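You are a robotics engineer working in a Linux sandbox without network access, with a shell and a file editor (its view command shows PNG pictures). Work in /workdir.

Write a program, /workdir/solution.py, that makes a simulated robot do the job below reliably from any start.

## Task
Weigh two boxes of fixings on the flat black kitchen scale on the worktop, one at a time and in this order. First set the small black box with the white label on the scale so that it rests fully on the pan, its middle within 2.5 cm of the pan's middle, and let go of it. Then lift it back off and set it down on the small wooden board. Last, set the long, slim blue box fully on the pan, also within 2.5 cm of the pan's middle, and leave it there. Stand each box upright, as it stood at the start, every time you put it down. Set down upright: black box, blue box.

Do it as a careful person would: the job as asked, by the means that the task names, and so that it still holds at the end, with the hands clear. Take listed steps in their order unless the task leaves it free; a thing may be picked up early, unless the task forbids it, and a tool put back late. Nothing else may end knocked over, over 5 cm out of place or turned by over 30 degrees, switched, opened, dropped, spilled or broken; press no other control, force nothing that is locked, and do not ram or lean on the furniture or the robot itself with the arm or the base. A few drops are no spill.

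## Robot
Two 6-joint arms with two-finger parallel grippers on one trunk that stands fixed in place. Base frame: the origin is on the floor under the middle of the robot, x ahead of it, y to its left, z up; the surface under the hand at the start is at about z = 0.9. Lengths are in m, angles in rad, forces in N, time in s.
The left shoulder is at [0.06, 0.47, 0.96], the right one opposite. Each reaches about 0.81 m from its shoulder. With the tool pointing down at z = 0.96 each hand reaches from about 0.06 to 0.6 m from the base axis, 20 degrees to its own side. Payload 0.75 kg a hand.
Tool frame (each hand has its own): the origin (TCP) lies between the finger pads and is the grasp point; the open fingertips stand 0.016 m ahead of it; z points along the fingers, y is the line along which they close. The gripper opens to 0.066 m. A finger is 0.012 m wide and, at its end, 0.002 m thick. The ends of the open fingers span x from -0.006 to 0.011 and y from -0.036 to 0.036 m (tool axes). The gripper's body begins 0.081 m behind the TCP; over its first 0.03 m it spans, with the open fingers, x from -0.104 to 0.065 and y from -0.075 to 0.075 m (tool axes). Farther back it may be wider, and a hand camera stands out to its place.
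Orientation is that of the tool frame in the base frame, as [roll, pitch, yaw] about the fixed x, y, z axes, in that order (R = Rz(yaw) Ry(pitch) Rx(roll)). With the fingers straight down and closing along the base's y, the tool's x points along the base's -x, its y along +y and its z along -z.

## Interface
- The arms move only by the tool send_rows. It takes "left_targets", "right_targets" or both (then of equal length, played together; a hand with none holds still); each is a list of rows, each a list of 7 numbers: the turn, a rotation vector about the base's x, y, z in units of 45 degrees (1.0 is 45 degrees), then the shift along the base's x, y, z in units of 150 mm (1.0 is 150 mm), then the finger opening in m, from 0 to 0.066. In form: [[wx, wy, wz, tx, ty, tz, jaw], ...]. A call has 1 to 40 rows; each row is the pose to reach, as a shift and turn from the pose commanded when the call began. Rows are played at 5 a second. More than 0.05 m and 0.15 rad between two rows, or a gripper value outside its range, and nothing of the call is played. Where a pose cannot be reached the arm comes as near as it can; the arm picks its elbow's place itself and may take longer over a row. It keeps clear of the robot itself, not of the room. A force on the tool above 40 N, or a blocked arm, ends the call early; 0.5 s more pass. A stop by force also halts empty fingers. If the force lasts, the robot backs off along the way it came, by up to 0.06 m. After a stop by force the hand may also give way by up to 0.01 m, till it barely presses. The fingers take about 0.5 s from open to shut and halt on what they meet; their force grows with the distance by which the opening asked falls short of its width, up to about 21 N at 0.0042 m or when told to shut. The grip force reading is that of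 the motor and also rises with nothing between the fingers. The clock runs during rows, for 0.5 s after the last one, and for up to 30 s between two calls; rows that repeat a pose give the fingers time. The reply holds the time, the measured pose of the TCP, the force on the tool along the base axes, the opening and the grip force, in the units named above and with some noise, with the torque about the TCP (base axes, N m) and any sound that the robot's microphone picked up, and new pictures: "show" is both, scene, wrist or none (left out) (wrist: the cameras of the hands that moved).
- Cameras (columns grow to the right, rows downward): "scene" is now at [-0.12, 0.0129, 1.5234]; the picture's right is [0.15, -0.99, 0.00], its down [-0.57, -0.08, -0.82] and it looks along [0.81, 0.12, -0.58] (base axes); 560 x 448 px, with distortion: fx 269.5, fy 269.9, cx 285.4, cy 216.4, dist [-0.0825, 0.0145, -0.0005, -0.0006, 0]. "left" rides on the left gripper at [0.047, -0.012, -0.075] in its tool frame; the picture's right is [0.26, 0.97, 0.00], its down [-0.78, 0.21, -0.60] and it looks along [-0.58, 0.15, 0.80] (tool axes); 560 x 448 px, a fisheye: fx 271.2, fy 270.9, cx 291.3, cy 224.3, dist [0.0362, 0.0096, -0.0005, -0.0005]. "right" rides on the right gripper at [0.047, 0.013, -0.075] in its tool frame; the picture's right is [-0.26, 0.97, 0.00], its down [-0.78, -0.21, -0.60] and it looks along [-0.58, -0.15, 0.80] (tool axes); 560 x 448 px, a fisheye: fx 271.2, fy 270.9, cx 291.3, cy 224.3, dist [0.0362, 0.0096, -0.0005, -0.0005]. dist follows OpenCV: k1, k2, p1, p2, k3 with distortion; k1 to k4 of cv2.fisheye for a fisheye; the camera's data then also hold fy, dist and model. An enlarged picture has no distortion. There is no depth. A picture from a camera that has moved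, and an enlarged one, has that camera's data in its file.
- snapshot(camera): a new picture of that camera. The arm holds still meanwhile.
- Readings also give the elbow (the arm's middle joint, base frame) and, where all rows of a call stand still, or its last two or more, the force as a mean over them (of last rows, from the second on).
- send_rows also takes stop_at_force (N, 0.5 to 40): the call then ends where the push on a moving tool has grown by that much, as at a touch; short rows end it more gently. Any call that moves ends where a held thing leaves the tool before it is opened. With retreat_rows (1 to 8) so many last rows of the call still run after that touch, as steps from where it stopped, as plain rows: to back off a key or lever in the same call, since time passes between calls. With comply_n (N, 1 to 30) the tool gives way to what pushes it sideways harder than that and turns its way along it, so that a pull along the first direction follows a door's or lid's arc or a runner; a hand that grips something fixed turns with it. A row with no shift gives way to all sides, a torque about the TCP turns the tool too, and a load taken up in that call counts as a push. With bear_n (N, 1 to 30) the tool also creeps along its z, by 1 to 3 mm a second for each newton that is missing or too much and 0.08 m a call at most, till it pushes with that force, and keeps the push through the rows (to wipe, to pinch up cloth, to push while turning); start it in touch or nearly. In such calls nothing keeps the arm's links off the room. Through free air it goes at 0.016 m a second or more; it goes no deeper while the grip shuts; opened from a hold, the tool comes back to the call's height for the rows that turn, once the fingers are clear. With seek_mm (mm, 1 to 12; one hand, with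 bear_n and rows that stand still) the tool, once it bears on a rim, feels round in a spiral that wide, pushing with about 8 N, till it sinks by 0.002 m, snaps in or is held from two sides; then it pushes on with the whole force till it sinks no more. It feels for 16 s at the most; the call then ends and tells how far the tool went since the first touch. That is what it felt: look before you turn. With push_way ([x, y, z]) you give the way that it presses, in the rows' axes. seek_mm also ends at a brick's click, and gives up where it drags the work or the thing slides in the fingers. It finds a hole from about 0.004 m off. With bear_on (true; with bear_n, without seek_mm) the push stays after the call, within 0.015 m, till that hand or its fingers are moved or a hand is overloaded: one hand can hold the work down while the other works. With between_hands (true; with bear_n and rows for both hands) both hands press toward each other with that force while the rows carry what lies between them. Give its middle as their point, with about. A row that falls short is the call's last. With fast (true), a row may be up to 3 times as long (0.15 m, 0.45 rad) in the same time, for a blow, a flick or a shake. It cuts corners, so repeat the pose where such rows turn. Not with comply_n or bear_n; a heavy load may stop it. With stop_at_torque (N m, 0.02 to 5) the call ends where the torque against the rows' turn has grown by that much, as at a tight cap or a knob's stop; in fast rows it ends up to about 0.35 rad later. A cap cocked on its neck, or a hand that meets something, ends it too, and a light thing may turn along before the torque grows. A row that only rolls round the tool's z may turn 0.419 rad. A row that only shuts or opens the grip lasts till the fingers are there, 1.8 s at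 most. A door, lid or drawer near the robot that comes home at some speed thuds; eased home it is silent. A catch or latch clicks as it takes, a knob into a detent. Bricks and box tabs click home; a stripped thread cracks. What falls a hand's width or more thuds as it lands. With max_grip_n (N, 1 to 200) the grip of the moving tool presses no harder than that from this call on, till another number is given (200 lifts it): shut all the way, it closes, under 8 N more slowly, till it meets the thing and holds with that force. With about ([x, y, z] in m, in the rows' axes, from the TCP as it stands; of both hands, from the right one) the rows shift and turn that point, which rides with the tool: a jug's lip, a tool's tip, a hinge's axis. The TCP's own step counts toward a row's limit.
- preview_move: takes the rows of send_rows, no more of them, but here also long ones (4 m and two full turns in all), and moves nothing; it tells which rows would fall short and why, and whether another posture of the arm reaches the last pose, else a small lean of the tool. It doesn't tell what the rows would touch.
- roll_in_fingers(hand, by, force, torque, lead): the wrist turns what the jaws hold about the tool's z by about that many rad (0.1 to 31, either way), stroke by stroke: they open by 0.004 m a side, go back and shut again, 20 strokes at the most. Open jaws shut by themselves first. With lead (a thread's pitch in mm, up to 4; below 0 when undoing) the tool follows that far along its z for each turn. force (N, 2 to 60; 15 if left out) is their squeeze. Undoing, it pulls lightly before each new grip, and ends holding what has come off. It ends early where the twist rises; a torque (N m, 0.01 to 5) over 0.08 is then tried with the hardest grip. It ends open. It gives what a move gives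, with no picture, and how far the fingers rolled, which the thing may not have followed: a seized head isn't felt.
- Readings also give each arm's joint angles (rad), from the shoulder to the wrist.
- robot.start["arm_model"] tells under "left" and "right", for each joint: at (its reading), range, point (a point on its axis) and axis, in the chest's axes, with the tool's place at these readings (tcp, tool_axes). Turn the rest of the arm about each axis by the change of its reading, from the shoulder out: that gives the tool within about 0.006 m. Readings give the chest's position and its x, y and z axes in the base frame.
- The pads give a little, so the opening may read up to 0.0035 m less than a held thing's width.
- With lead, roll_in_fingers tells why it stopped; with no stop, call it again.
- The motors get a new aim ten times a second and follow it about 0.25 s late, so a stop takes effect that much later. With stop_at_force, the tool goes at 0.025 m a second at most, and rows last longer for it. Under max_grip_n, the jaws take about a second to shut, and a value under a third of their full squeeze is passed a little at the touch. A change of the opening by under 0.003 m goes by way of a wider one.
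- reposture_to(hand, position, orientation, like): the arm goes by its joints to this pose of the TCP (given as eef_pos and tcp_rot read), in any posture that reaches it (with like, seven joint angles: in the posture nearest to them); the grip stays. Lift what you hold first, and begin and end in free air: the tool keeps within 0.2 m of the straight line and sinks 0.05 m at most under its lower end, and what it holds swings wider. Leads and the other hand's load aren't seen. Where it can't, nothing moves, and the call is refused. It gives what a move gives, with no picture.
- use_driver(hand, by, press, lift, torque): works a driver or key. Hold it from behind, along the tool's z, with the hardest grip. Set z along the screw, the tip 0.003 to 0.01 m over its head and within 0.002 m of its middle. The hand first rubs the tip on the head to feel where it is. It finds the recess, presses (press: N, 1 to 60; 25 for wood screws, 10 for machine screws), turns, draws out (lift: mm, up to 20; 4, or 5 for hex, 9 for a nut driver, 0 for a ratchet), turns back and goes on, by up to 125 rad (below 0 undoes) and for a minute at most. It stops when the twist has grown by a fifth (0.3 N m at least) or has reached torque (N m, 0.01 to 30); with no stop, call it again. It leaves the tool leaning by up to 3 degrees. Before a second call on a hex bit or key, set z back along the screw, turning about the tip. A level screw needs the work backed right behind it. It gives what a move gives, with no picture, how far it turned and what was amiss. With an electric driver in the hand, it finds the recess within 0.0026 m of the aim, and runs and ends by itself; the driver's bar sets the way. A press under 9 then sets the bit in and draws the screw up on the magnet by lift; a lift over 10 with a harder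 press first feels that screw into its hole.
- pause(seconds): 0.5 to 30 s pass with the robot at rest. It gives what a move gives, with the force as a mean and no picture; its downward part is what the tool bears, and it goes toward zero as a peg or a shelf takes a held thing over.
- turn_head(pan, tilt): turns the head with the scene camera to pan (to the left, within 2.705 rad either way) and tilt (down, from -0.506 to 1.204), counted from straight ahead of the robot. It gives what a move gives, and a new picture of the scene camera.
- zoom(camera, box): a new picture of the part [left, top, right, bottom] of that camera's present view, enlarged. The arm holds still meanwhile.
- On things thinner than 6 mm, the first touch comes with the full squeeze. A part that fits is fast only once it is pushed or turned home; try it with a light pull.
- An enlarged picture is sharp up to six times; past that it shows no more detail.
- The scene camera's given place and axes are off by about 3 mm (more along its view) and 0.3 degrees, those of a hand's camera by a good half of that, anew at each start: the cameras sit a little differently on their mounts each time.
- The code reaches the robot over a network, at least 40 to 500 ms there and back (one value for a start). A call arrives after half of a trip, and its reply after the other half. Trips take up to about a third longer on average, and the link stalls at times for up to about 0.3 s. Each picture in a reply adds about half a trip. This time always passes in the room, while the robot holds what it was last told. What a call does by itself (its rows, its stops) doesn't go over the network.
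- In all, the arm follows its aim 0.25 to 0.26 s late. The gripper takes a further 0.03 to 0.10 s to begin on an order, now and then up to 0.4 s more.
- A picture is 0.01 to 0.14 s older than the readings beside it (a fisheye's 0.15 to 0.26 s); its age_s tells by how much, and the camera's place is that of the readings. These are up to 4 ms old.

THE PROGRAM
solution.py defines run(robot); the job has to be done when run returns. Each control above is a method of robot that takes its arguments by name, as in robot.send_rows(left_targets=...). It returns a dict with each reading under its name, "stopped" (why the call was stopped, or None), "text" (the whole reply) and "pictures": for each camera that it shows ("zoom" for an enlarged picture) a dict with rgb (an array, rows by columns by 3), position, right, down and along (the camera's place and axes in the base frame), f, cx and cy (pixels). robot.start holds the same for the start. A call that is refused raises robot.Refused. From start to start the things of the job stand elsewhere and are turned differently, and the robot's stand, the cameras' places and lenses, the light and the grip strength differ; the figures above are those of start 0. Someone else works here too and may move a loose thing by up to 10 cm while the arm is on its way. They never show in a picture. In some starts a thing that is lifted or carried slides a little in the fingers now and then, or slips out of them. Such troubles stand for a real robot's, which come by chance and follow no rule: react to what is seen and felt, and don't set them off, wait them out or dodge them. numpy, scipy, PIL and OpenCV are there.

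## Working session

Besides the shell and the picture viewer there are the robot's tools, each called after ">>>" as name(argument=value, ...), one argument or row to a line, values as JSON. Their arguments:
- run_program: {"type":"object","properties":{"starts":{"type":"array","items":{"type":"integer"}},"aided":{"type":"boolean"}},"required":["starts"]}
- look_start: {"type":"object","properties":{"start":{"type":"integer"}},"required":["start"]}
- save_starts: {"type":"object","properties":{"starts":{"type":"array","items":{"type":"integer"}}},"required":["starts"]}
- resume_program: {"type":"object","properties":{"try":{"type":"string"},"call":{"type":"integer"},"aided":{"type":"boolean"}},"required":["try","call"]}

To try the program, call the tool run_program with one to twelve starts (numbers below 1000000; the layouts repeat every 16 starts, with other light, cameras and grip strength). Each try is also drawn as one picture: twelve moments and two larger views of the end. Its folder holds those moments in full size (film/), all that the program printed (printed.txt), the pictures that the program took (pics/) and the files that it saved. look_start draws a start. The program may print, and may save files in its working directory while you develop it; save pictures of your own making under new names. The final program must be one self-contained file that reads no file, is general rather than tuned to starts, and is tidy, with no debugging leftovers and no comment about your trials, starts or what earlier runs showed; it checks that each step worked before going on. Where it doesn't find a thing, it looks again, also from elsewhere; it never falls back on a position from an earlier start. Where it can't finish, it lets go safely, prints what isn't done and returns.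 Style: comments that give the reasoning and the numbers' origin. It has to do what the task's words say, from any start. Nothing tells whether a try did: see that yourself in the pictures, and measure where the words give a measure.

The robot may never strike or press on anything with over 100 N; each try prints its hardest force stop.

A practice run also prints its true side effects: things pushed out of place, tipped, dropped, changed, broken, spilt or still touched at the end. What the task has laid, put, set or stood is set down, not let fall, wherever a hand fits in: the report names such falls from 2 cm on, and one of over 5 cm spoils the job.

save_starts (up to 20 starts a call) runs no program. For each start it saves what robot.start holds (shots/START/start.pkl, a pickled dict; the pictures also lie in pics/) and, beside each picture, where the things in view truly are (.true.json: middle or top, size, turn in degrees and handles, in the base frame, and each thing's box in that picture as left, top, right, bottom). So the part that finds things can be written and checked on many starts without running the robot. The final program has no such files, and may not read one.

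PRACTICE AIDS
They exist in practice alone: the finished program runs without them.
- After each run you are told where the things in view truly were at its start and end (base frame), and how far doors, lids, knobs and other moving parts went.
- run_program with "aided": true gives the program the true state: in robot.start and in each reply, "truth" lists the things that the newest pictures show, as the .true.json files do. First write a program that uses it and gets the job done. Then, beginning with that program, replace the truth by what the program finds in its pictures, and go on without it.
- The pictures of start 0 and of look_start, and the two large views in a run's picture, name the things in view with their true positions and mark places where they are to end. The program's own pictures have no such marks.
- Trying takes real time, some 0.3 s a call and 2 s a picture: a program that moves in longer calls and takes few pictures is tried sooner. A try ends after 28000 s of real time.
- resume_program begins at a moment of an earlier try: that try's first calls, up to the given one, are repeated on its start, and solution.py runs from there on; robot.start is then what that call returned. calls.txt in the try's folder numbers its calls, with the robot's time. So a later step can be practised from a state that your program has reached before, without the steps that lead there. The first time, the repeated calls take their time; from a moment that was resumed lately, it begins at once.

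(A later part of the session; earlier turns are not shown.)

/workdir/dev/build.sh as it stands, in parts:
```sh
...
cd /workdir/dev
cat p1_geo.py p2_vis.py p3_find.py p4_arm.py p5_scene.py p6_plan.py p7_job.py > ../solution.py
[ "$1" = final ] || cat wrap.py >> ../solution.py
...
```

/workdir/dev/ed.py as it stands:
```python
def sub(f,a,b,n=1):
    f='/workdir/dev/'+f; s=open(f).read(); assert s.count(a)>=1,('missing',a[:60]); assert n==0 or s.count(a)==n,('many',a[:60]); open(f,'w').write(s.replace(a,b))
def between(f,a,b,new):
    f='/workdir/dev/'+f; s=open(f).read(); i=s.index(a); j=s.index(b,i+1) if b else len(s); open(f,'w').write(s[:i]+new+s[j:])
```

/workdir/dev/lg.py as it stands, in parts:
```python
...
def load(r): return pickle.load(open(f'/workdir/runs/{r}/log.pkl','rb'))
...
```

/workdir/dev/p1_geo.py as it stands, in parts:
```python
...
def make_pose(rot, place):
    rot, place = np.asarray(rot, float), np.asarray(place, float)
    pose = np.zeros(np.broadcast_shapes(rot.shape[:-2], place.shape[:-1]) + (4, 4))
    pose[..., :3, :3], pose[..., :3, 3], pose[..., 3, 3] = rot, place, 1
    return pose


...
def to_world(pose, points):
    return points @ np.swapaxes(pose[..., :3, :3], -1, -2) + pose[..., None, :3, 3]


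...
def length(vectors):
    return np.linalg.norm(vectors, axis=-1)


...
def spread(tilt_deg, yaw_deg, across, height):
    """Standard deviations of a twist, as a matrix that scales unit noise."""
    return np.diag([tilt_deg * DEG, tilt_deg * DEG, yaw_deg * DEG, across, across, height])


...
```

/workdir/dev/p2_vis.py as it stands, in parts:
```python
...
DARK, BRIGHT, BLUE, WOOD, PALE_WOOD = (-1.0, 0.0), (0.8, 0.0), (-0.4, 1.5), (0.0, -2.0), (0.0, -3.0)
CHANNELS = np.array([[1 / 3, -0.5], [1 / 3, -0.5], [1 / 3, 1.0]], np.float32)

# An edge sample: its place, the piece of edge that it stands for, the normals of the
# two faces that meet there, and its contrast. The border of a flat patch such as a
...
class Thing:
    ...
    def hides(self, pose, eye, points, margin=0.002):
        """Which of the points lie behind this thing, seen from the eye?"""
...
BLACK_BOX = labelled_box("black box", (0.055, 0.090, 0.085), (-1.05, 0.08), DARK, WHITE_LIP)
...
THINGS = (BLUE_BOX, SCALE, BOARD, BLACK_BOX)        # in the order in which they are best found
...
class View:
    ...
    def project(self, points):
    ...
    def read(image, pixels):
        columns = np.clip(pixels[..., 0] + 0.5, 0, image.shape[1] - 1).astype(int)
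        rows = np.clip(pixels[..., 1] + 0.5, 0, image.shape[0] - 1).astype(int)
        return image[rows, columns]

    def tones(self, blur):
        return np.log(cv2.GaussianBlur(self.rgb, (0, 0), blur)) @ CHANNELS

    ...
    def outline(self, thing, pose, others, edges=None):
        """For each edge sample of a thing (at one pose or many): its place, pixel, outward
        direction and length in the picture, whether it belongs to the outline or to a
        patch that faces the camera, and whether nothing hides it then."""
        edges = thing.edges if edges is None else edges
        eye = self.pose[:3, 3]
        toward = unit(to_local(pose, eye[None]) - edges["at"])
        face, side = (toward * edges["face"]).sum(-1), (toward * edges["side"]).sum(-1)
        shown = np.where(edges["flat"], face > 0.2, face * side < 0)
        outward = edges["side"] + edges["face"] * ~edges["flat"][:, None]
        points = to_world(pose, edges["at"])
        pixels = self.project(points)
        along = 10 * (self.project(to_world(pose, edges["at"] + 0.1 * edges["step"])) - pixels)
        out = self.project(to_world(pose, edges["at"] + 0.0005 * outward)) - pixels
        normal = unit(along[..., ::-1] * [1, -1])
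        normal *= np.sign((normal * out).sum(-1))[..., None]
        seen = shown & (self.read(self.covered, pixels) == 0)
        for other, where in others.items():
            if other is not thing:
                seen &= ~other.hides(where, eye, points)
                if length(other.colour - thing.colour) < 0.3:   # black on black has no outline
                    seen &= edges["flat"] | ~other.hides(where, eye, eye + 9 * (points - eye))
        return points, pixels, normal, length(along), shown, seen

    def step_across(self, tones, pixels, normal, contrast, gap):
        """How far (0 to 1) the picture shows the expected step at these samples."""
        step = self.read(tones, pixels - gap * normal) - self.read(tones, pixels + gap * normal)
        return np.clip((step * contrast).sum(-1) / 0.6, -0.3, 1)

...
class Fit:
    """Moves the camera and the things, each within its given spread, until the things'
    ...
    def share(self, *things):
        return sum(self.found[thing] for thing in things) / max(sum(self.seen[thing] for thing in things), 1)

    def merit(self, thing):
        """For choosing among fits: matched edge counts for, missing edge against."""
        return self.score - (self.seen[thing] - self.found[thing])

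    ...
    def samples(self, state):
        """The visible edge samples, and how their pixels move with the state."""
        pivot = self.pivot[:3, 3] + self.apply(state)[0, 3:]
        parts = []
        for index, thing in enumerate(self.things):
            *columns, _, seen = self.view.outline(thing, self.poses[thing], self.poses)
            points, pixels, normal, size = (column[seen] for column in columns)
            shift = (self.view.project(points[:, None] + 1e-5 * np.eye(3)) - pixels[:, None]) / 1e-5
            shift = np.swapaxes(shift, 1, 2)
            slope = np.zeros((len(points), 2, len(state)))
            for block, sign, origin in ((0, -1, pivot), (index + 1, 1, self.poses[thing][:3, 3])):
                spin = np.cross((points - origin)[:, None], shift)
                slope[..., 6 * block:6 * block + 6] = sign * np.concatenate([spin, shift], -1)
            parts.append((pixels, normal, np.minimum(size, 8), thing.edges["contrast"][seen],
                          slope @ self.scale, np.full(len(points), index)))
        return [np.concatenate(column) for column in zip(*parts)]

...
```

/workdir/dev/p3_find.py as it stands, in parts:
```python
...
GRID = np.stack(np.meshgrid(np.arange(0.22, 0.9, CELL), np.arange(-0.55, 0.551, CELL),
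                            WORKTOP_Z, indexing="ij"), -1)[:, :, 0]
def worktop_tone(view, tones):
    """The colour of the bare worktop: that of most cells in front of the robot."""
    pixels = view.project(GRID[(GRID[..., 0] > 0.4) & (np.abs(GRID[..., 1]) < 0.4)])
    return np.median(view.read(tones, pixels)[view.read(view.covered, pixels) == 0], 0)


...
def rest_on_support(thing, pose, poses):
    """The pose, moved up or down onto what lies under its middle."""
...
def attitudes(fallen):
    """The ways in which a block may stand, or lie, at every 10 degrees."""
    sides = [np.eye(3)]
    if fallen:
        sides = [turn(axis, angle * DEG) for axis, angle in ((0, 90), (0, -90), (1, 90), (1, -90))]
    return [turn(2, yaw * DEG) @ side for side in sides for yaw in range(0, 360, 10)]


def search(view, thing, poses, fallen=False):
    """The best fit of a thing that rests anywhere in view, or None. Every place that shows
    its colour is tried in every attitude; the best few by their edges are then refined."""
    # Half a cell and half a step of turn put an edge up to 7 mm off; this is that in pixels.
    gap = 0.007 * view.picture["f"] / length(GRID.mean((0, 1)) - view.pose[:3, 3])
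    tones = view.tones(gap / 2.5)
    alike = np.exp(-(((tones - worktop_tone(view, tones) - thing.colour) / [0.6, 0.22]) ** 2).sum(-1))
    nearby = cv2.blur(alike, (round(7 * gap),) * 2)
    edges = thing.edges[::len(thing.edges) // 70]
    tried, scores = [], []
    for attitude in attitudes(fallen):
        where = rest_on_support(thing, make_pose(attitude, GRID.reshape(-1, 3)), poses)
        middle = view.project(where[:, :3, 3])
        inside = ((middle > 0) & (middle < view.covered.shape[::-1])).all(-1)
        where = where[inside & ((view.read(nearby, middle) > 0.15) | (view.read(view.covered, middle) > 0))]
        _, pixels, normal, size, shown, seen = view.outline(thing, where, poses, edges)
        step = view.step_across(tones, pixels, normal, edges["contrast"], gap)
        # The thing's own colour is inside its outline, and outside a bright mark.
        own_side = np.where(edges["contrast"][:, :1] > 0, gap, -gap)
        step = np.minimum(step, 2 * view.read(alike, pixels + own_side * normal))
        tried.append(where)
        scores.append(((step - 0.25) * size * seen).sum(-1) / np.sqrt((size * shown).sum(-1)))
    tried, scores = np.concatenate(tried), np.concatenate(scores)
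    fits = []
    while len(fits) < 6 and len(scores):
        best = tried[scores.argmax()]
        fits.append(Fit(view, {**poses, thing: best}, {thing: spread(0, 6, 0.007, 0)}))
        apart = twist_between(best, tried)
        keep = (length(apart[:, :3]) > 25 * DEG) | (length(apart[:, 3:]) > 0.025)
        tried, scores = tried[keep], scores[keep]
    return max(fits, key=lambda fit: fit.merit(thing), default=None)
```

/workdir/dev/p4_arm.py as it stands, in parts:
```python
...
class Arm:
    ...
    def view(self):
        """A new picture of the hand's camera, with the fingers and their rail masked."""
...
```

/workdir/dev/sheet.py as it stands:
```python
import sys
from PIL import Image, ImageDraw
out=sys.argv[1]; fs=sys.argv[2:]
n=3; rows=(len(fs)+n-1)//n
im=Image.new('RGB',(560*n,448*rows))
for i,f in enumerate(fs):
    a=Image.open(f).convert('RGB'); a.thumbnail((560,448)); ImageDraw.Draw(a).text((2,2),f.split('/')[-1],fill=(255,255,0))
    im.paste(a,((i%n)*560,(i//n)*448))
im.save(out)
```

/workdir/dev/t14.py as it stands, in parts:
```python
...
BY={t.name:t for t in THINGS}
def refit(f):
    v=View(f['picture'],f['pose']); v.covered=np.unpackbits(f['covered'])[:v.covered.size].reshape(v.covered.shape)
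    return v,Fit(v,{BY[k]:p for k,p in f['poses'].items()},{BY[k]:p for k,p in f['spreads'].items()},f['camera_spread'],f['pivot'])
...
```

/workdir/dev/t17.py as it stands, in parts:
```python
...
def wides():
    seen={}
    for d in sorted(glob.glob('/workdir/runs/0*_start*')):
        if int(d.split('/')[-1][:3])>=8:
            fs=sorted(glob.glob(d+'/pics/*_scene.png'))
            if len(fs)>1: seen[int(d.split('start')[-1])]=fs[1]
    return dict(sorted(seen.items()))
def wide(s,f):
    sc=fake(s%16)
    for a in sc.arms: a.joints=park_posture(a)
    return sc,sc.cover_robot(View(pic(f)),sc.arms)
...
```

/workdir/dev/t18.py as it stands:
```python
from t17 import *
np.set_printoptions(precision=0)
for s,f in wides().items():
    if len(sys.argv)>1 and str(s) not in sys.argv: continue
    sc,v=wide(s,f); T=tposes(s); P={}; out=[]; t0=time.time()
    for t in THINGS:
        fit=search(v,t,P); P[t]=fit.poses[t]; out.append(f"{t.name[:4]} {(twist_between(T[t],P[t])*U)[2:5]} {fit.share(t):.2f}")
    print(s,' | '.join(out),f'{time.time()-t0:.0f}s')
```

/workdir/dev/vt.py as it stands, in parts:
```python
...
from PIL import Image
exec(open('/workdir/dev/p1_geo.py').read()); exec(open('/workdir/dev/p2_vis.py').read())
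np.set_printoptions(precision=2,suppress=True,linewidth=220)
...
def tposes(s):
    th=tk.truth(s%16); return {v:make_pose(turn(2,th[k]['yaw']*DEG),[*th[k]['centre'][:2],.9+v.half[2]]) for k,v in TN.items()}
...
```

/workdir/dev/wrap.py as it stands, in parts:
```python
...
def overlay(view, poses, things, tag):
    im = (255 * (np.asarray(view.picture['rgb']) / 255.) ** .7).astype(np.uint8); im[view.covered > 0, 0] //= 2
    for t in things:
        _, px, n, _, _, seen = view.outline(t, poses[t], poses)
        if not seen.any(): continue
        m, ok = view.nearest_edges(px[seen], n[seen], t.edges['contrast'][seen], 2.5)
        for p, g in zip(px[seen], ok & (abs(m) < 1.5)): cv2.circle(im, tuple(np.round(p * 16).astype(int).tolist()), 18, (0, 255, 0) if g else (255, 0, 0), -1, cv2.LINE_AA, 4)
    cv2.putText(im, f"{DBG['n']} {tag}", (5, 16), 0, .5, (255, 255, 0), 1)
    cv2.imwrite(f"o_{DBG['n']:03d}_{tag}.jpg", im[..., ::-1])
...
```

```bash
cd /workdir/runs; awk -F'[][ ]' '$2>=98 && $2<=125' 009_start7/trace.txt | cut -c1-210; echo; awk -F'[][ ]' '$2>=102 && $2<=122' 009_start8/trace.txt | cut -c1-210
```

```text
[99 185s]    fit locate blue 0.99/808 scal 0.00/0 boar 0.87/139 blac 0.95/192 strain 0.9 [-0.   0.  -0.   0.   0.  -0.2]
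[99 185s] sight True 
[101 190s]       TRUTH blue box (0.343, 0.21, 1.01) 135.0 0
[101 190s] pick width 0.0447 box (346.4,217.1,1010.0) yaw 135.2 tilt 0.2
[102 193s]       TRUTH blue box (0.339, 0.194, 1.011) 136.0 1
[103 193s]    fit check_hold blue 0.43/672 strain 1.3  [ 1.2 -1.2  0.2 -1.4 -1.5 -2.9]
[103 193s] check_hold width 0.0447 box (342.6,203.6,1038.0) yaw 135.0 tilt 2.0
[104 193s]       TRUTH blue box (0.339, 0.194, 1.012) 136.0 1
[104 193s]    fit compare scal 1.00/277 strain 0.4  [ 0.   0.  -0.   1.1 -0.   0. ]
[104 193s]    fit compare boar 1.00/117 strain 0.2  [ 0.   0.  -0.2 -0.5  0.5  0. ]
[104 193s]    fit compare blac 0.86/458 strain 0.1  [-0.  -0.   0.  -0.1 -0.2  0. ]
[104 193s]    fit locate scal 0.00/0 boar 0.77/121 blac 1.00/176 strain 0.9 [ 0.  -0.   0.   0.1  0.5  0. ]
[104 193s] sight True held (342.8,204.1,1038.0) yaw 135.1 tilt 1.9
[104 193s] route 0.01 q3 0.69 q5 0.21
[105 202s]       TRUTH blue box (0.39, 0.163, 1.011) 159.0 2
[106 210s]       TRUTH blue box (0.46, -0.155, 1.029) 156.0 19
[107 210s]    fit check_hold blue 0.47/647 strain 6.2  [16.9 -7.4 -0.1  6.1 14.2 -1.1]
[107 210s] check_hold width 0.0447 box (457.5,-158.5,1064.8) yaw 155.4 tilt 18.6
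[108 210s]    fit compare scal 0.88/779 strain 0.1  [ 0.   0.  -0.1 -0.2 -0.4  0. ]
[108 210s]    fit compare boar 0.90/562 strain 0.1  [ 0.   0.   0.1  0.1 -0.3  0. ]
[108 210s]    fit compare blac 0.71/604 strain 0.1  [-0.  -0.   0.  -0.1 -0.2  0. ]
[108 210s]    fit locate scal 0.00/0 boar 0.00/0 blac 1.00/18 strain 0.4 [ 0.   0.   0.1 -0.4  0.1  0. ]
[108 210s] sight True held (457.0,-158.3,1064.9) yaw 155.5 tilt 18.6
[109 217s]       TRUTH blue box (0.459, -0.157, 1.03) 155.0 14
[110 219s]       TRUTH blue box (0.459, -0.156, 1.03) 155.0 13
[113 223s]       TRUTH blue box (0.458, -0.155, 1.03) 155.0 13
[114 225s] lower box (450.3,-167.3,1062.7) yaw 154.9 tilt 0.8 wanted (448.7,-167.2,1028.0) yaw 155.1 tilt 0.0
[115 227s]       TRUTH blue box (0.425, -0.204, 0.938) 153.0 90
[118 234s] route 0.00 q3 1.74 q5 0.97
[119 236s] route 0.00 q3 1.65 q5 0.98
[121 239s]    fit compare scal 0.75/813 strain 0.2  [ 0.   0.  -0.1 -0.1 -0.4  0. ]
[121 239s]    fit compare boar 0.84/565 strain 0.1  [ 0.   0.  -0.1  0.1 -0.2  0. ]
[121 239s]    fit compare blac 0.76/608 strain 0.1  [-0.  -0.   0.  -0.1 -0.2  0. ]
[121 239s]    fit compare blue 0.00/559 strain 0.0  [0. 0. 0. 0. 0. 0.]
[121 239s]    fit compare blue 0.09/678 strain 3.8  [ -0.   -0.   -3.3 -16.   54.7   0. ]
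[122 241s] search blue box (431.9,550.2,1010.0) yaw 119.6 tilt 0.0 share 0.17/102 merit -72
[122 241s] search blue box (429.2,-199.8,938.0) yaw 151.7 tilt 90.0 share 0.60/258 merit 32
[123 247s] search blue box (490.0,550.0,1010.0) yaw -140.0 tilt 0.0 share 0.00/59 merit -59
[123 247s] search blue box (426.3,-200.5,938.0) yaw 152.0 tilt 90.0 share 0.59/294 merit 24
[124 254s] search blue box (500.0,-550.0,1010.0) yaw 50.0 tilt 0.0 share 0.00/64 merit -64
[124 254s] search blue box (431.7,-199.5,938.0) yaw 151.7 tilt 90.0 share 0.60/248 merit 29
[125 254s]    fit locate scal 0.97/50 boar 0.97/345 blac 0.81/188 strain 1.4 [ 0.8 -1.2  1.   3.3  9.5 -1.8]
[125 254s] search blue box (260.0,-550.0,1010.0) yaw 0.0 tilt 0.0 share 0.00/0 merit -inf
[125 254s] search blue box (432.0,-197.3,940.5) yaw 68.9 tilt 90.0 share 0.70/46 merit 13

[105 199s]       TRUTH black box (0.448, -0.128, 0.961) -90.0 0
[105 199s] pick width 0.0546 box (449.4,-128.1,960.5) yaw -89.8 tilt 0.5
[106 202s]       TRUTH black box (0.447, -0.127, 0.962) -90.0 0
[107 202s]    fit check_hold blac 0.37/600 strain 2.2  [-0.3 -1.3  0.4 -0.7  0.2  7.8]
[107 202s] check_hold width 0.0546 box (449.3,-127.5,982.6) yaw -90.0 tilt 0.5
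[108 202s]    fit compare scal 0.96/294 strain 0.2  [ 0.   0.  -0.2 -0.4 -0.4  0. ]
[108 202s]    fit compare boar 0.94/515 strain 0.1  [ 0.   0.   0.1 -0.1 -0.2  0. ]
[108 202s]    fit compare blue 0.80/388 strain 0.1  [-0.   0.  -0.1 -0.2 -0.2  0. ]
[108 202s]    fit locate scal 1.00/106 boar 0.89/291 blue 0.00/0 strain 1.1 [-0.   0.  -0.1 -0.  -0.2  0.6]
[108 202s] sight True held (449.2,-127.7,983.2) yaw -90.0 tilt 0.5
[108 202s] route 0.00 q3 1.04 q5 0.95
[109 207s]       TRUTH black box (0.447, 0.019, 0.959) -90.0 1
[110 207s]    fit check_hold blac 0.33/576 strain 0.3  [-0.1 -0.4 -0.  -0.4 -0.   0.5]
[110 207s] check_hold width 0.0546 box (449.1,19.2,980.5) yaw -90.6 tilt 0.5
[111 207s]    fit compare scal 1.00/129 strain 0.3  [0.  0.  0.1 1.  0.1 0. ]
[111 207s]    fit compare boar 0.89/235 strain 0.3  [ 0.   0.  -0.4 -0.5 -0.   0. ]
[111 207s]    fit compare blue 0.80/388 strain 0.1  [-0.   0.  -0.1 -0.3 -0.2  0. ]
[111 207s]    fit locate scal 1.00/155 boar 0.74/141 blue 0.00/0 strain 1.8 [ 0.3  0.1  0.3  0.2 -1.5 -0.1]
[111 207s] sight True held (449.3,17.8,980.5) yaw -90.3 tilt 0.5
[112 210s]       TRUTH black box (0.448, 0.021, 0.943) -90.0 0
[113 212s]       TRUTH black box (0.449, 0.022, 0.943) -90.0 1
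[114 214s]       TRUTH black box (0.449, 0.022, 0.943) -91.0 0
[116 216s]       TRUTH black box (0.449, 0.022, 0.942) -91.0 0
[116 216s] lower box (451.6,19.6,963.9) yaw -90.8 tilt 0.8 wanted (450.0,20.0,942.5) yaw -90.6 tilt 0.0
[120 225s] route 0.00 q3 1.10 q5 1.30
[121 228s] route 0.00 q3 1.05 q5 1.31
```

```bash
cd /workdir/dev; cat pt.py t17.py ed.py; cat > t19.py <<'E'
import re,glob,numpy as np
rows=[]
for d in sorted(glob.glob('/workdir/runs/009_start*')):
    s=int(d.split('start')[-1])
    if s in (9,10,13): continue
    for l in open(d+'/trace.txt'):
        n=l.split()[0][1:]
        if m:=re.search(r'fit (locate|compare)',l):
            for a,b,c in re.findall(r'(\w{4}) (\d\.\d\d)/(\d+)',l):
                if int(c)>60 and float(b)<.62: rows.append((m[1],s,n,a,float(b),int(c)))
for k in ('compare','locate'):
    print(k,' | '.join(f'{s}@{n} {a} {b}/{c}' for w,s,n,a,b,c in rows if w==k))
E
python3 t19.py
```

```text
from vt import *
for f in ('p3_find','p4_arm','p5_scene','p6_plan'): exec(open(f'/workdir/dev/{f}.py').read())
class FakeTop:
    eye=np.array([-.124,0,1.51])
    def __init__(s,front,sink): s.front,s.sink=front,sink
    def room(s,p): return np.maximum(0,np.minimum(p[...,0]-s.front,s.sink-p[...,1]))
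class FakeRobot:
    def __init__(s,st): s.start=st
def fake(s):
    sc=Scene.__new__(Scene); r=FakeRobot(tk.start(s)); sc.arms=[Arm(r,h) for h in('left','right')]; sc.poses=tposes(s)
    sc.worktop=FakeTop(tk.truth(s)['dishwasher start button']['centre'][0]-.023,{2:.36,6:.29}.get(s,.42)); return sc
def park_of(arm): return inverse(make_pose(turn(2,-arm.side*55*DEG)@turn(1,155*DEG),np.array([.30,.38*arm.side,1.18])-arm.shoulder))
def desc(m):
    t0,t1=m.start@m.grip,m.end@m.grip
    az=lambda t: round(np.arctan2(t[1,2],t[0,2])/DEG)
    return f"{m.arm.name[0].upper()} {m.box.name[:4]} lean {round(180-tilt_of(t0)/DEG)} az {az(t0)}->{az(t1)} {m.start[:2,3]}->{m.end[:2,3]}"
def simulate(sc,routes=True,verbose=True):
    n=0
    for box,plate in ((BLACK_BOX,SCALE),(BLACK_BOX,BOARD),(BLUE_BOX,SCALE)):
        for k in range(6):
            t0=time.time(); m=next_move(sc,box,plate); t1=time.time(); a=m.arm; o=sc.without(m.box); n+=1
            hc=hold_cost(a,m.box,m.grip[None],np.array([m.start,m.end]),o)[0]; txt=''
            if routes:
                so=a.joints_for(backed(m.start@m.grip,STAND_OFF)); oh=overhead(a,so); se=a.joints_for(backed(m.end@m.grip,STAND_OFF)); oe=overhead(a,se); o2={**o,m.box:m.end}
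                R=[route(sc,a,park_posture(a),oh,sc.poses),route(sc,a,oh,so,sc.poses),route(sc,a,*a.joints_for(hover(a,m.box,np.array([m.start,m.end]),m.grip)),o,m.box,m.grip),route(sc,a,se,oe,o2),route(sc,a,oe,park_posture(a),o2)]
                ob=[b for b in BOXES if b is not m.box][0]; r2=R[2][0]
                txt=' '.join(f"{1e3*(ob.distance(o[ob],a.balls(r))-BALL_RADII).min():.0f}/{w:.1f}" for r,w in R)
                txt+=f" rise {1e3*(m.box.lowest(a.pose_at(r2)@np.linalg.inv(m.grip)).max()-CARRY_Z):.0f} q3 {r2[:,2].min():.2f} q5 {r2[:,4].min():.2f}"
            sc.poses[m.box]=m.end; off,ins=seat(m.box,m.end,plate,sc.poses[plate])
            if verbose: print('   ',desc(m),hc,txt,f'off {off*1e3:.0f}' if ins>0 else '',f'{t1-t0:.1f}s {time.time()-t1:.1f}s')
            if m.box is box and ins>0: break
        else: raise Setback('loop')
    return n
if __name__=='__main__':
    for s in range(16):
        print(s)
        try: simulate(fake(s))
        except Setback as e: print('   FAIL',e)
from t14 import *
import glob,json
def pic(f):
    j=json.load(open(f[:-4]+'.json')); j['rgb']=np.array(Image.open(f).convert('RGB')); return j
def wides():
    seen={}
    for d in sorted(glob.glob('/workdir/runs/0*_start*')):
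        if int(d.split('/')[-1][:3])>=8:
            fs=sorted(glob.glob(d+'/pics/*_scene.png'))
            if len(fs)>1: seen[int(d.split('start')[-1])]=fs[1]
    return dict(sorted(seen.items()))
def wide(s,f):
    sc=fake(s%16)
    for a in sc.arms: a.joints=park_posture(a)
    return sc,sc.cover_robot(View(pic(f)),sc.arms)
if __name__=='__main__':
    ims=[]
    for s,f in wides().items():
      if s in map(int,sys.argv[1:]):
        sc,v=wide(s,f); w=Worktop(v,tposes(s)); im=v.picture['rgb'].copy()
        for m,c in((w.margin>0,(255,255,0)),(w.margin>.05,(0,255,0))):
            p=v.project(GRID[m]).round().astype(int); im[p[:,1].clip(0,447),p[:,0].clip(0,559)]=c
        im=im[130:330,80:500].copy(); cv2.putText(im,str(s),(2,12),0,.5,(255,0,0)); ims.append(im)
    ims+=[0*ims[0]]*(-len(ims)%4)
    Image.fromarray(np.vstack([np.hstack(ims[i:i+4]) for i in range(0,len(ims),4)])).save('/workdir/pics/s.png')
def sub(f,a,b,n=1):
    f='/workdir/dev/'+f; s=open(f).read(); assert s.count(a)>=1,('missing',a[:60]); assert n==0 or s.count(a)==n,('many',a[:60]); open(f,'w').write(s.replace(a,b))
def between(f,a,b,new):
    f='/workdir/dev/'+f; s=open(f).read(); i=s.index(a); j=s.index(b,i+1) if b else len(s); open(f,'w').write(s[:i]+new+s[j:])
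compare 0@80 blac 0.18/83 | 0@109 boar 0.02/642 | 0@109 blac 0.18/588 | 0@110 boar 0.03/641 | 0@110 blac 0.17/588 | 0@139 blue 0.55/555 | 12@17 blac 0.28/432 | 12@20 blac 0.27/561 | 4@53 blac 0.05/586 | 4@56 blac 0.04/705 | 6@19 blac 0.07/581 | 7@121 blue 0.0/559 | 7@121 blue 0.09/678
locate 12@102 boar 0.52/345 | 12@104 boar 0.61/330 | 12@106 boar 0.45/212 | 2@97 boar 0.47/185 | 3@74 boar 0.55/138 | 3@137 boar 0.58/169 | 3@149 boar 0.6/62 | 4@153 scal 0.56/62 | 6@13 boar 0.6/211 | 6@16 blac 0.18/807 | 8@22 boar 0.6/106 | 8@32 boar 0.6/62
```

```bash
cd /workdir/runs; grep -E '^\[(50|51) ' 009_start3/trace.txt | cut -c1-200; grep -E '^\[(139) ' 009_start0/trace.txt | cut -c1-200; cd ../dev; python3 sheet.py ../pics/s.png ../runs/009_start0/o_139_compare.jpg ../runs/009_start3/o_051_compare.jpg ../runs/009_start12/o_106_locate.jpg ../runs/009_start2/o_097_locate.jpg
```

```text
[51 120s]    fit compare scal 0.75/121 strain 0.4  [ 0.   0.  -0.7 -0.2 -0.7  0. ]
[51 120s]    fit compare scal 0.96/117 strain 0.8  [ 0.   0.  -4.2 -1.4 -5.5  0. ]
[51 120s]    fit compare boar 0.67/299 strain 0.3  [ 0.   0.  -0.5 -0.1 -0.5  0. ]
[51 120s]    fit compare blac 0.87/399 strain 0.1  [0.  0.  0.  0.1 0.1 0. ]
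[51 120s]    fit compare blue 1.00/286 strain 0.1  [-0.  -0.  -0.3  0.1  0.1  0. ]
[51 120s] SETBACK something has been moved
[51 120s] route 0.00 q3 1.04 q5 1.31
[139 249s]    fit compare scal 0.95/775 strain 0.0  [ 0.  0. -0. -0.  0.  0.]
[139 249s]    fit compare boar 1.00/492 strain 0.1  [ 0.   0.  -0.1  0.  -0.2  0. ]
[139 249s]    fit compare blac 0.78/560 strain 0.0  [-0. -0.  0. -0. -0.  0.]
[139 249s]    fit compare blue 0.55/555 strain 2.1  [ 0.   0.  -0.1 -0.5 -6.4  0. ]
[139 249s] refresh None scal (479.2,-230.1,909.0) yaw -90.1 tilt 0.0; boar (663.1,-29.7,909.0) yaw 0.7 tilt 0.0; blac (665.9,-28.4,960.5) yaw -60.2 tilt 0.0; blue (497.6,-236.9,1028.0) yaw 154.5 tilt 
[139 249s] is_placed False black box scale [ 263.  -175.4]
[139 249s] is_placed True black box board [ 3.  17.8]
[139 249s] is_placed True blue box scale [ 6.7 38.6]
[139 249s] END cpu 39
```

View /workdir/pics/s.png

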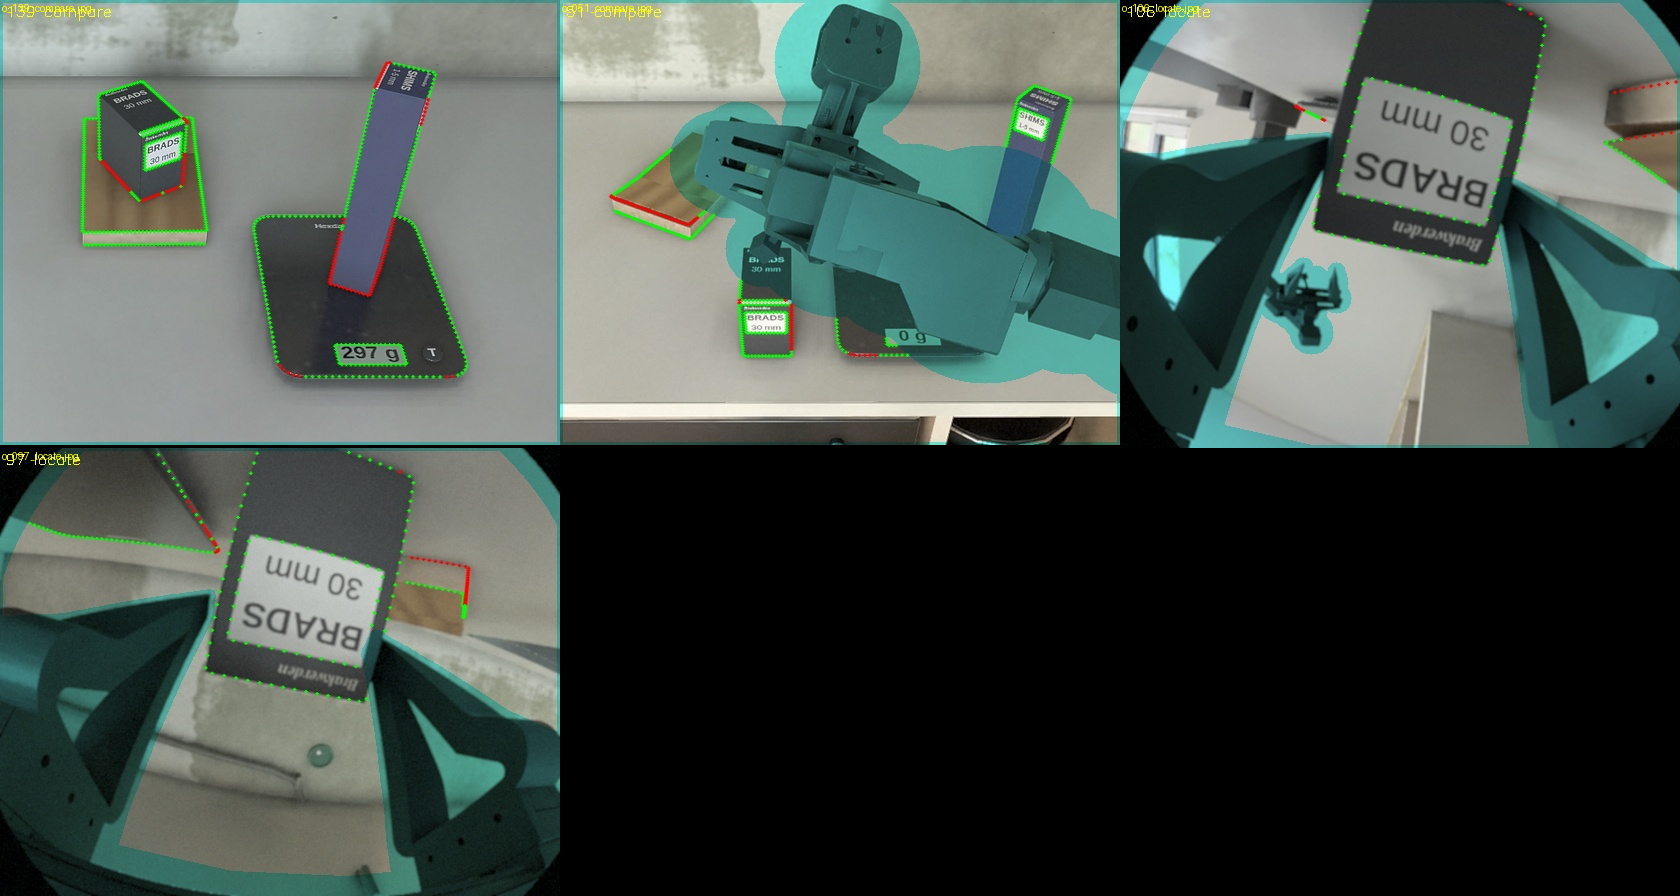

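```bash
cd /workdir/dev; cp -r /workdir/dev /workdir/dev_bak_009 2>/dev/null; python3 - <<'E'
from ed import *
sub('p2_vis.py','''CHANNELS = np.array([[1 / 3, -0.5], [1 / 3, -0.5], [1 / 3, 1.0]], np.float32)
''','''CHANNELS = np.array([[1 / 3, -0.5], [1 / 3, -0.5], [1 / 3, 1.0]], np.float32)
COLOUR_SPREAD = np.array([0.6, 0.22])       # how much light and shade change a thing's colour
''')
sub('p2_vis.py','''        """For each edge sample of a thing (at one pose or many): its place, pixel, outward
        direction and length in the picture, whether it belongs to the outline or to a
        patch that faces the camera, and whether nothing hides it then."""''','''        """For each edge sample of a thing (at one pose or many): its place, its pixel, outward
        direction and length in the picture, its contrast, whether it belongs to the outline
        or to a patch that faces the camera, and whether nothing hides it then."""''')
between('p2_vis.py','''        for other, where in others.items():
            if other is not thing:''','    def step_across','''        contrast = np.broadcast_to(edges["contrast"], pixels.shape).copy()
        for other, where in others.items():
            if other is not thing:
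                seen &= ~other.hides(where, eye, points)
                before_it = ~edges["flat"] & other.hides(where, eye, eye + 9 * (points - eye))
                unlike = (thing.colour - other.colour) / COLOUR_SPREAD
                if length(unlike) < 1:      # black on black has no outline
                    seen &= ~before_it
                contrast[before_it] = unlike / (unlike @ unlike) / COLOUR_SPREAD
        return points, pixels, normal, length(along), contrast, shown, seen

''')
sub('p2_vis.py','points, pixels, normal, size = (column[seen] for column in columns)','points, pixels, normal, size, contrast = (column[seen] for column in columns)')
sub('p2_vis.py','''np.minimum(size, 8), thing.edges["contrast"][seen],
                          slope''','''np.minimum(size, 8), contrast,
                          slope''')
sub('p3_find.py','/ [0.6, 0.22]) ** 2','/ COLOUR_SPREAD) ** 2')
sub('p3_find.py','''        _, pixels, normal, size, shown, seen = view.outline(thing, where, poses, edges)
        step = view.step_across(tones, pixels, normal, edges["contrast"], gap)''','''        _, pixels, normal, size, contrast, shown, seen = view.outline(thing, where, poses, edges)
        step = view.step_across(tones, pixels, normal, contrast, gap)''')
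sub('wrap.py',"_, px, n, _, _, seen = view.outline(t, poses[t], poses)","_, px, n, _, con, _, seen = view.outline(t, poses[t], poses)")
sub('wrap.py',"t.edges['contrast'][seen]","con[seen]")
E
cat vt.py | head -30
cat > t20.py <<'E'
from t14 import *
for run,ns in (('009_start0',(80,139)),('009_start3',(51,)),('009_start7',(108,121))):
    for f in load(run)[1]:
        if f['n'] in ns and f['who']=='compare':
            v,fit=refit(f); t=BY[list(f['spreads'])[0]]; print(run,f['n'],t.name,round(fit.share(t),2),round(fit.seen[t]),round(v.picture['f']))
E
python3 t20.py
cat > t21.py <<'E'
from t17 import *
np.set_printoptions(precision=2)
s=13; sc,v=wide(s,wides()[s]); T=tposes(s)
px=v.project(T[BLACK_BOX][:3,3]); x,y=px.astype(int)
im=cv2.resize(v.picture['rgb'][y-70:y+70,x-110:x+110],None,fx=4,fy=4,interpolation=cv2.INTER_CUBIC); Image.fromarray(im).save('../pics/s.png')
tn=v.tones(1); print(worktop_tone(v,tn)); print((tn-worktop_tone(v,tn))[y-12:y+13:6,x-12:x+13:6,0])
P={t:p for t,p in T.items() if t is not BLACK_BOX}
f=Fit(v,T,{BLACK_BOX:spread(0,6,.007,0)}); print(f.share(BLACK_BOX),f.seen,f.merit(BLACK_BOX))
f=search(v,BLACK_BOX,P); print(f.share(BLACK_BOX),f.seen,f.merit(BLACK_BOX),f.poses[BLACK_BOX][:3,3],T[BLACK_BOX][:3,3])
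E
python3 t21.py
```

```text
import tk,pickle,time
from PIL import Image
exec(open('/workdir/dev/p1_geo.py').read()); exec(open('/workdir/dev/p2_vis.py').read())
np.set_printoptions(precision=2,suppress=True,linewidth=220)
TN={'brad box':BLACK_BOX,'shim box':BLUE_BOX,'kitchen scale':SCALE,'veneered panel':BOARD}
def tposes(s):
    th=tk.truth(s%16); return {v:make_pose(turn(2,th[k]['yaw']*DEG),[*th[k]['centre'][:2],.9+v.half[2]]) for k,v in TN.items()}
def rpose(h,r): return make_pose(Rotation.from_euler('xyz',r[h+'_tcp_rot']).as_matrix(),r[h+'_eef_pos'])
U=np.array([1/DEG]*3+[1000]*3)
def show(view,poses,things=None):
    im=(255*(np.asarray(view.picture['rgb'])/255.)**.7).astype(np.uint8); im[view.covered>0,0]//=2
    for t in things or poses:
        _,px,n,_,_,seen=view.outline(t,poses[t],poses)
        if not seen.any(): continue
        m,ok=view.nearest_edges(px[seen],n[seen],t.edges['contrast'][seen],2.5)
        for p,g in zip(px[seen],ok&(abs(m)<1.5)): cv2.circle(im,tuple(np.round(p*16).astype(int)),14,(0,255,0) if g else (255,0,0),-1,cv2.LINE_AA,4)
    return im
def sheet(ims,name='s.png',n=3):
    out=np.zeros((448*((len(ims)+n-1)//n),560*n,3),np.uint8)
    for i,im in enumerate(ims):
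        im=im[:448,:560]; out[(i//n)*448:(i//n)*448+im.shape[0],(i%n)*560:(i%n)*560+im.shape[1]]=im
    Image.fromarray(out).save('/workdir/pics/'+name)
def cover_fingers(view,tool):
    for sg in(-1,1):
        view.cover_outline(to_world(tool,np.array([[.03,.06,-.06],[0.0217, 0.0519, -0.0404], [0.0088, 0.0332, 0.0137],[0.0, 0.0326, 0.0129], [-0.0256, 0.0399, -0.0529],[-.03,.04,-.1],[.03,.08,-.1]])*[1,sg,1]),5)
    view.cover_outline(to_world(tool,np.array([[0,-.07,-.071],[0,.07,-.071],[0,.07,-.1],[0,-.07,-.1]])),5)
009_start0 80 blue box 0.96 495 665
009_start0 80 scale 0.97 525 665
009_start0 80 board 1.0 376 665
009_start0 80 black box 1.0 82 665
009_start0 139 scale 0.95 775 874
009_start0 139 board 1.0 492 874
009_start0 139 black box 0.99 560 874
009_start0 139 blue box 0.81 555 874
009_start3 51 scale 0.75 121 701
009_start3 51 scale 0.96 117 701
009_start3 51 board 0.67 299 701
009_start3 51 black box 0.87 399 701
009_start3 51 blue box 1.0 286 701
009_start7 108 scale 0.88 779 866
009_start7 108 board 0.9 562 866
009_start7 108 black box 1.0 604 866
009_start7 121 scale 0.75 813 872
009_start7 121 board 0.84 565 872
009_start7 121 black box 1.0 608 872
009_start7 121 blue box 0.08 560 872
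009_start7 121 blue box 0.12 607 872
[ 4.4  -0.13]
[[ 0.13 -0.43 -0.32 -0.37 -0.26]
 [ 0.12 -0.48 -0.46 -0.51 -0.4 ]
 [ 0.07  0.05  0.04  0.03 -0.82]
 [-0.    0.59  0.62  0.54 -0.77]
 [ 0.12  0.62  0.69  0.66 -0.44]]
0.87885405023709 {<vt.Thing object at 0x7fcd2a00c830>: np.float64(202.605519998757)} 136.4497977770272
0.8664188038297956 {<vt.Thing object at 0x7fcd2a00c830>: np.float64(54.73858852013737)} 34.903748673009055 [ 0.37 -0.09  0.96] [0.4  0.07 0.94]
```

View /workdir/pics/s.png

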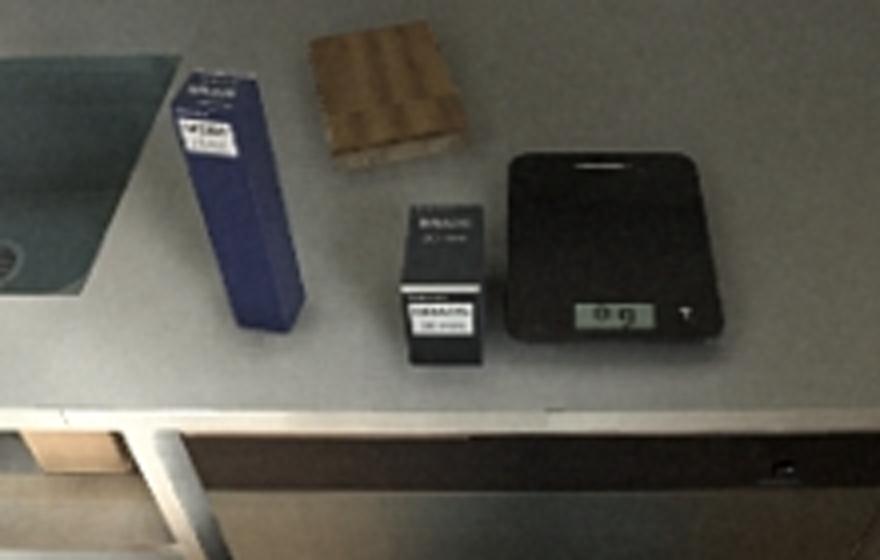

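```bash
cd /workdir/dev; python3 - <<'E'
from ed import *
sub('vt.py',"_,px,n,_,_,seen=","_,px,n,_,con,_,seen="); sub('vt.py',"t.edges['contrast'][seen]","con[seen]")
sub('p3_find.py','''    nearby = cv2.blur(alike, (round(7 * gap),) * 2)
''','''    may_be = np.where(view.covered, 0.3, alike) * (view.border == 0)
''')
between('p3_find.py','''        middle = view.project(where[:, :3, 3])''','        _, pixels, normal','''        where = where[view.read(may_be, view.project(to_world(where, 0.65 * thing.corners))).mean(-1) > 0.1]
''')
E
timeout 550 python3 t18.py
```

```text
0 blue [-0.  3.  2.] 0.97 | scal [-0.  0.  1.] 1.00 | boar [0. 4. 1.] 0.99 | blac [-0.  1.  1.] 0.93 16s
1 blue [-1.  4.  5.] 1.00 | scal [-0.  5.  4.] 1.00 | boar [-0.  4.  5.] 0.99 | blac [0. 4. 4.] 0.98 13s
2 blue [-1.  5.  3.] 0.87 | scal [-0.  2.  1.] 1.00 | boar [0. 8. 3.] 0.78 | blac [-0.  4.  2.] 0.92 16s
3 blue [177.   2.   3.] 0.94 | scal [0. 2. 5.] 1.00 | boar [-1.  0.  6.] 0.81 | blac [0. 2. 4.] 0.88 14s
4 blue [179.   2.   0.] 0.99 | scal [-0.  2.  0.] 0.88 | boar [0. 6. 1.] 0.96 | blac [-0.  2.  0.] 0.94 17s
5 blue [-1. -0.  1.] 0.95 | scal [-0. -2. -0.] 0.98 | boar [-0.  1.  2.] 0.99 | blac [-0. -1.  1.] 0.98 13s
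6 blue [-175.   -8.    1.] 0.87 | scal [ 0. -8.  5.] 1.00 | boar [179. -10.   4.] 0.86 | blac [ 1. -7.  3.] 0.93 20s
7 blue [-1.  4.  6.] 0.99 | scal [-0.  0.  8.] 0.99 | boar [-0.  4.  7.] 0.99 | blac [-0.  3.  7.] 0.94 14s
8 blue [178.   3.  -0.] 0.90 | scal [-0.  3.  1.] 0.88 | boar [-0.  4.  2.] 0.84 | blac [0. 3. 0.] 0.94 17s
9 blue [ 1. -3.  4.] 1.00 | scal [ 0. -6.  5.] 0.99 | boar [-0. -4.  3.] 0.97 | blac [-0. -3.  4.] 0.97 13s
10 blue [-1.  2. -5.] 0.99 | scal [-0.  5. -4.] 1.00 | boar [ 0.  3. -3.] 0.82 | blac [ 0.  4. -3.] 0.92 14s
11 blue [-178.    5.   -0.] 1.00 | scal [-0.  4. -1.] 0.88 | boar [-1.  9. -0.] 0.99 | blac [ 0.  5. -1.] 0.98 16s
12 blue [-1.  3.  3.] 0.90 | scal [-0. -1.  6.] 1.00 | boar [-1.  0.  3.] 0.93 | blac [-0.  1.  4.] 0.98 15s
13 blue [ 4. -1. -1.] 0.96 | scal [-0. -1. -2.] 0.98 | boar [ 0. -2. -3.] 0.99 | blac [  90.   58. -154.] 0.92 13s
```

```bash
cd /workdir/dev; cat > t22.py <<'E'
from t17 import *
import inspect
src=open('p3_find.py').read(); src=src[src.index('def search'):]
np.set_printoptions(precision=2)
W=wides()
for cap in ('2 * view.read(alike, pixels + own_side * normal)','1.5 * view.read(alike, pixels + own_side * normal)**.5'):
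  exec(src.replace('2 * view.read(alike, pixels + own_side * normal)',cap).replace('    fits = []','    return tried,scores\n    fits = []'))
  for s in (13,10,6,2,8):
    sc,v=wide(s,W[s]); T=tposes(s); out=[]
    for k,t in enumerate(THINGS):
        P={u:T[u] for u in THINGS[:k]}
        tried,scores=search(v,t,P); d=length(tried[:,:3,3]-T[t][:3,3]); out.append(f'{t.name} {scores[d<.02].max():.1f} vs {scores[d>.06].max() if (d>.06).any() else 0:.1f} n={len(d)}')
    print(s,' | '.join(out))
E
python3 t22.py
```

```text
13 blue box 3.3 vs 1.5 n=25426 | scale 7.3 vs 0.3 n=57912 | board 2.5 vs 1.2 n=37980 | black box 0.4 vs 1.2 n=58874
10 blue box 3.9 vs 2.0 n=33626 | scale 8.8 vs 1.3 n=76544 | board 3.1 vs 0.9 n=30904 | black box 2.5 vs 1.6 n=65818
6 blue box 3.4 vs 1.8 n=29312 | scale 8.5 vs 1.6 n=122070 | board 2.6 vs 0.9 n=35444 | black box 2.0 vs 1.0 n=107788
2 blue box 2.7 vs 1.6 n=29172 | scale 7.2 vs 1.3 n=91372 | board 4.2 vs 1.2 n=44732 | black box 2.6 vs 1.3 n=75592
8 blue box 3.3 vs 1.7 n=23126 | scale 7.9 vs 1.5 n=84156 | board 4.1 vs 1.4 n=39294 | black box 3.2 vs 1.5 n=81858
13 blue box 3.7 vs 1.6 n=25426 | scale 7.3 vs 0.7 n=57912 | board 2.9 vs 1.2 n=37980 | black box 1.1 vs 1.2 n=58874
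10 blue box 4.3 vs 2.2 n=33626 | scale 8.8 vs 1.4 n=76544 | board 3.5 vs 1.2 n=30904 | black box 2.9 vs 1.6 n=65818
6 blue box 3.8 vs 2.0 n=29312 | scale 8.5 vs 1.9 n=122070 | board 3.1 vs 1.3 n=35444 | black box 2.3 vs 1.1 n=107788
2 blue box 2.8 vs 1.7 n=29172 | scale 7.2 vs 1.4 n=91372 | board 4.5 vs 1.4 n=44732 | black box 2.8 vs 1.4 n=75592
8 blue box 3.6 vs 1.9 n=23126 | scale 7.9 vs 1.5 n=84156 | board 4.5 vs 1.5 n=39294 | black box 3.4 vs 1.5 n=81858
```

```bash
cd /workdir/dev; python3 - <<'E'
from ed import *
between('p3_find.py','''    edges = thing.edges[::len''','    tried, scores = np.concatenate(tried)','''    explained = np.zeros_like(view.covered)     # the edges of other things say nothing about this one
    for other, pose in poses.items():
        _, pixels, *_, seen = view.outline(other, pose, poses)
        for column, row in pixels[seen]:
            cv2.circle(explained, (round(column), round(row)), round(gap), 1, -1)
    edges = thing.edges[::len(thing.edges) // 70]
    tried, scores = [], []
    for attitude in attitudes(fallen):
        where = rest_on_support(thing, make_pose(attitude, GRID.reshape(-1, 3)), poses)
        where = where[view.read(may_be, view.project(to_world(where, 0.65 * thing.corners))).mean(-1) > 0.15]
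        _, pixels, normal, size, contrast, shown, seen = view.outline(thing, where, poses, edges)
        seen &= view.read(explained, pixels) == 0
        step = view.step_across(tones, pixels, normal, contrast, gap)
        # The thing's own colour is inside its outline, and outside a bright mark.
        own_side = np.where(edges["contrast"][:, :1] > 0, gap, -gap)
        step = np.minimum(step, 1.5 * np.sqrt(view.read(alike, pixels + own_side * normal)))
        tried.append(where)
        scores.append(((step - 0.25) * size * seen).sum(-1) / np.sqrt((size * shown).sum(-1)))
''')
sub('t22.py',"for cap in ('2 * view.read(alike, pixels + own_side * normal)','1.5 * view.read(alike, pixels + own_side * normal)**.5'):","for cap in ('',):")
E
python3 t22.py; cat >> t21.py <<'E'
print((tn-worktop_tone(v,tn))[y-18:y+22:4,x-12:x+13:4,0]);print((tn-worktop_tone(v,tn))[y-18:y+22:4,x-12:x+13:4,1])
E
python3 t21.py | tail -24
```

```text
13 blue box 3.7 vs 1.6 n=16876 | scale 7.3 vs 0.7 n=47846 | board 2.9 vs 1.2 n=31780 | black box 1.1 vs 0.7 n=36178
10 blue box 4.3 vs 2.2 n=24100 | scale 8.8 vs 1.4 n=58804 | board 3.5 vs 1.2 n=26504 | black box 2.9 vs 1.1 n=51728
6 blue box 3.8 vs 2.0 n=17460 | scale 8.5 vs 1.9 n=101632 | board 3.1 vs 1.3 n=27318 | black box 2.3 vs 1.0 n=84216
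2 blue box 2.8 vs 1.7 n=19198 | scale 7.2 vs 1.4 n=77012 | board 4.5 vs 1.4 n=36264 | black box 2.7 vs 1.1 n=60630
8 blue box 3.6 vs 1.9 n=16218 | scale 7.9 vs 1.5 n=67394 | board 4.5 vs 1.5 n=31728 | black box 3.4 vs 1.3 n=57854
 [-0.    0.59  0.62  0.54 -0.77]
 [ 0.12  0.62  0.69  0.66 -0.44]]
0.87885405023709 {<vt.Thing object at 0x7fb30fbf0830>: np.float64(202.605519998757)} 136.4497977770272
0.8788492244556965 {<vt.Thing object at 0x7fb30fbf0830>: np.float64(202.61626681034627)} 135.13135031096667 [0.4  0.06 0.94] [0.4  0.07 0.94]
[[ 0.12 -0.02 -0.17 -0.21 -0.31 -0.39 -0.08]
 [ 0.12 -0.19 -0.04 -0.07 -0.18 -0.44 -0.19]
 [ 0.13 -0.31 -0.3  -0.38 -0.31 -0.5  -0.3 ]
 [ 0.12 -0.35 -0.47 -0.46 -0.49 -0.53 -0.4 ]
 [ 0.08 -0.4  -0.43 -0.45 -0.46 -0.48 -0.65]
 [ 0.07  0.48  0.47  0.46  0.41  0.3  -0.84]
 [-0.    0.3   0.59  0.62  0.57  0.12 -0.77]
 [ 0.06  0.29  0.82  0.85  0.83  0.33 -0.57]
 [ 0.21 -0.22 -0.03 -0.02 -0.05 -0.32 -0.27]
 [ 0.38 -0.17 -0.71 -0.72 -0.73 -0.7   0.06]]
[[0.02 0.04 0.09 0.08 0.08 0.08 0.03]
 [0.01 0.06 0.11 0.1  0.11 0.12 0.04]
 [0.02 0.09 0.13 0.14 0.13 0.13 0.04]
 [0.02 0.1  0.14 0.15 0.15 0.15 0.06]
 [0.03 0.11 0.14 0.14 0.14 0.13 0.06]
 [0.02 0.09 0.1  0.1  0.1  0.11 0.06]
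 [0.01 0.1  0.11 0.11 0.11 0.13 0.08]
 [0.03 0.1  0.11 0.11 0.12 0.13 0.11]
 [0.06 0.1  0.12 0.12 0.12 0.14 0.12]
 [0.07 0.09 0.12 0.14 0.16 0.14 0.11]]
```

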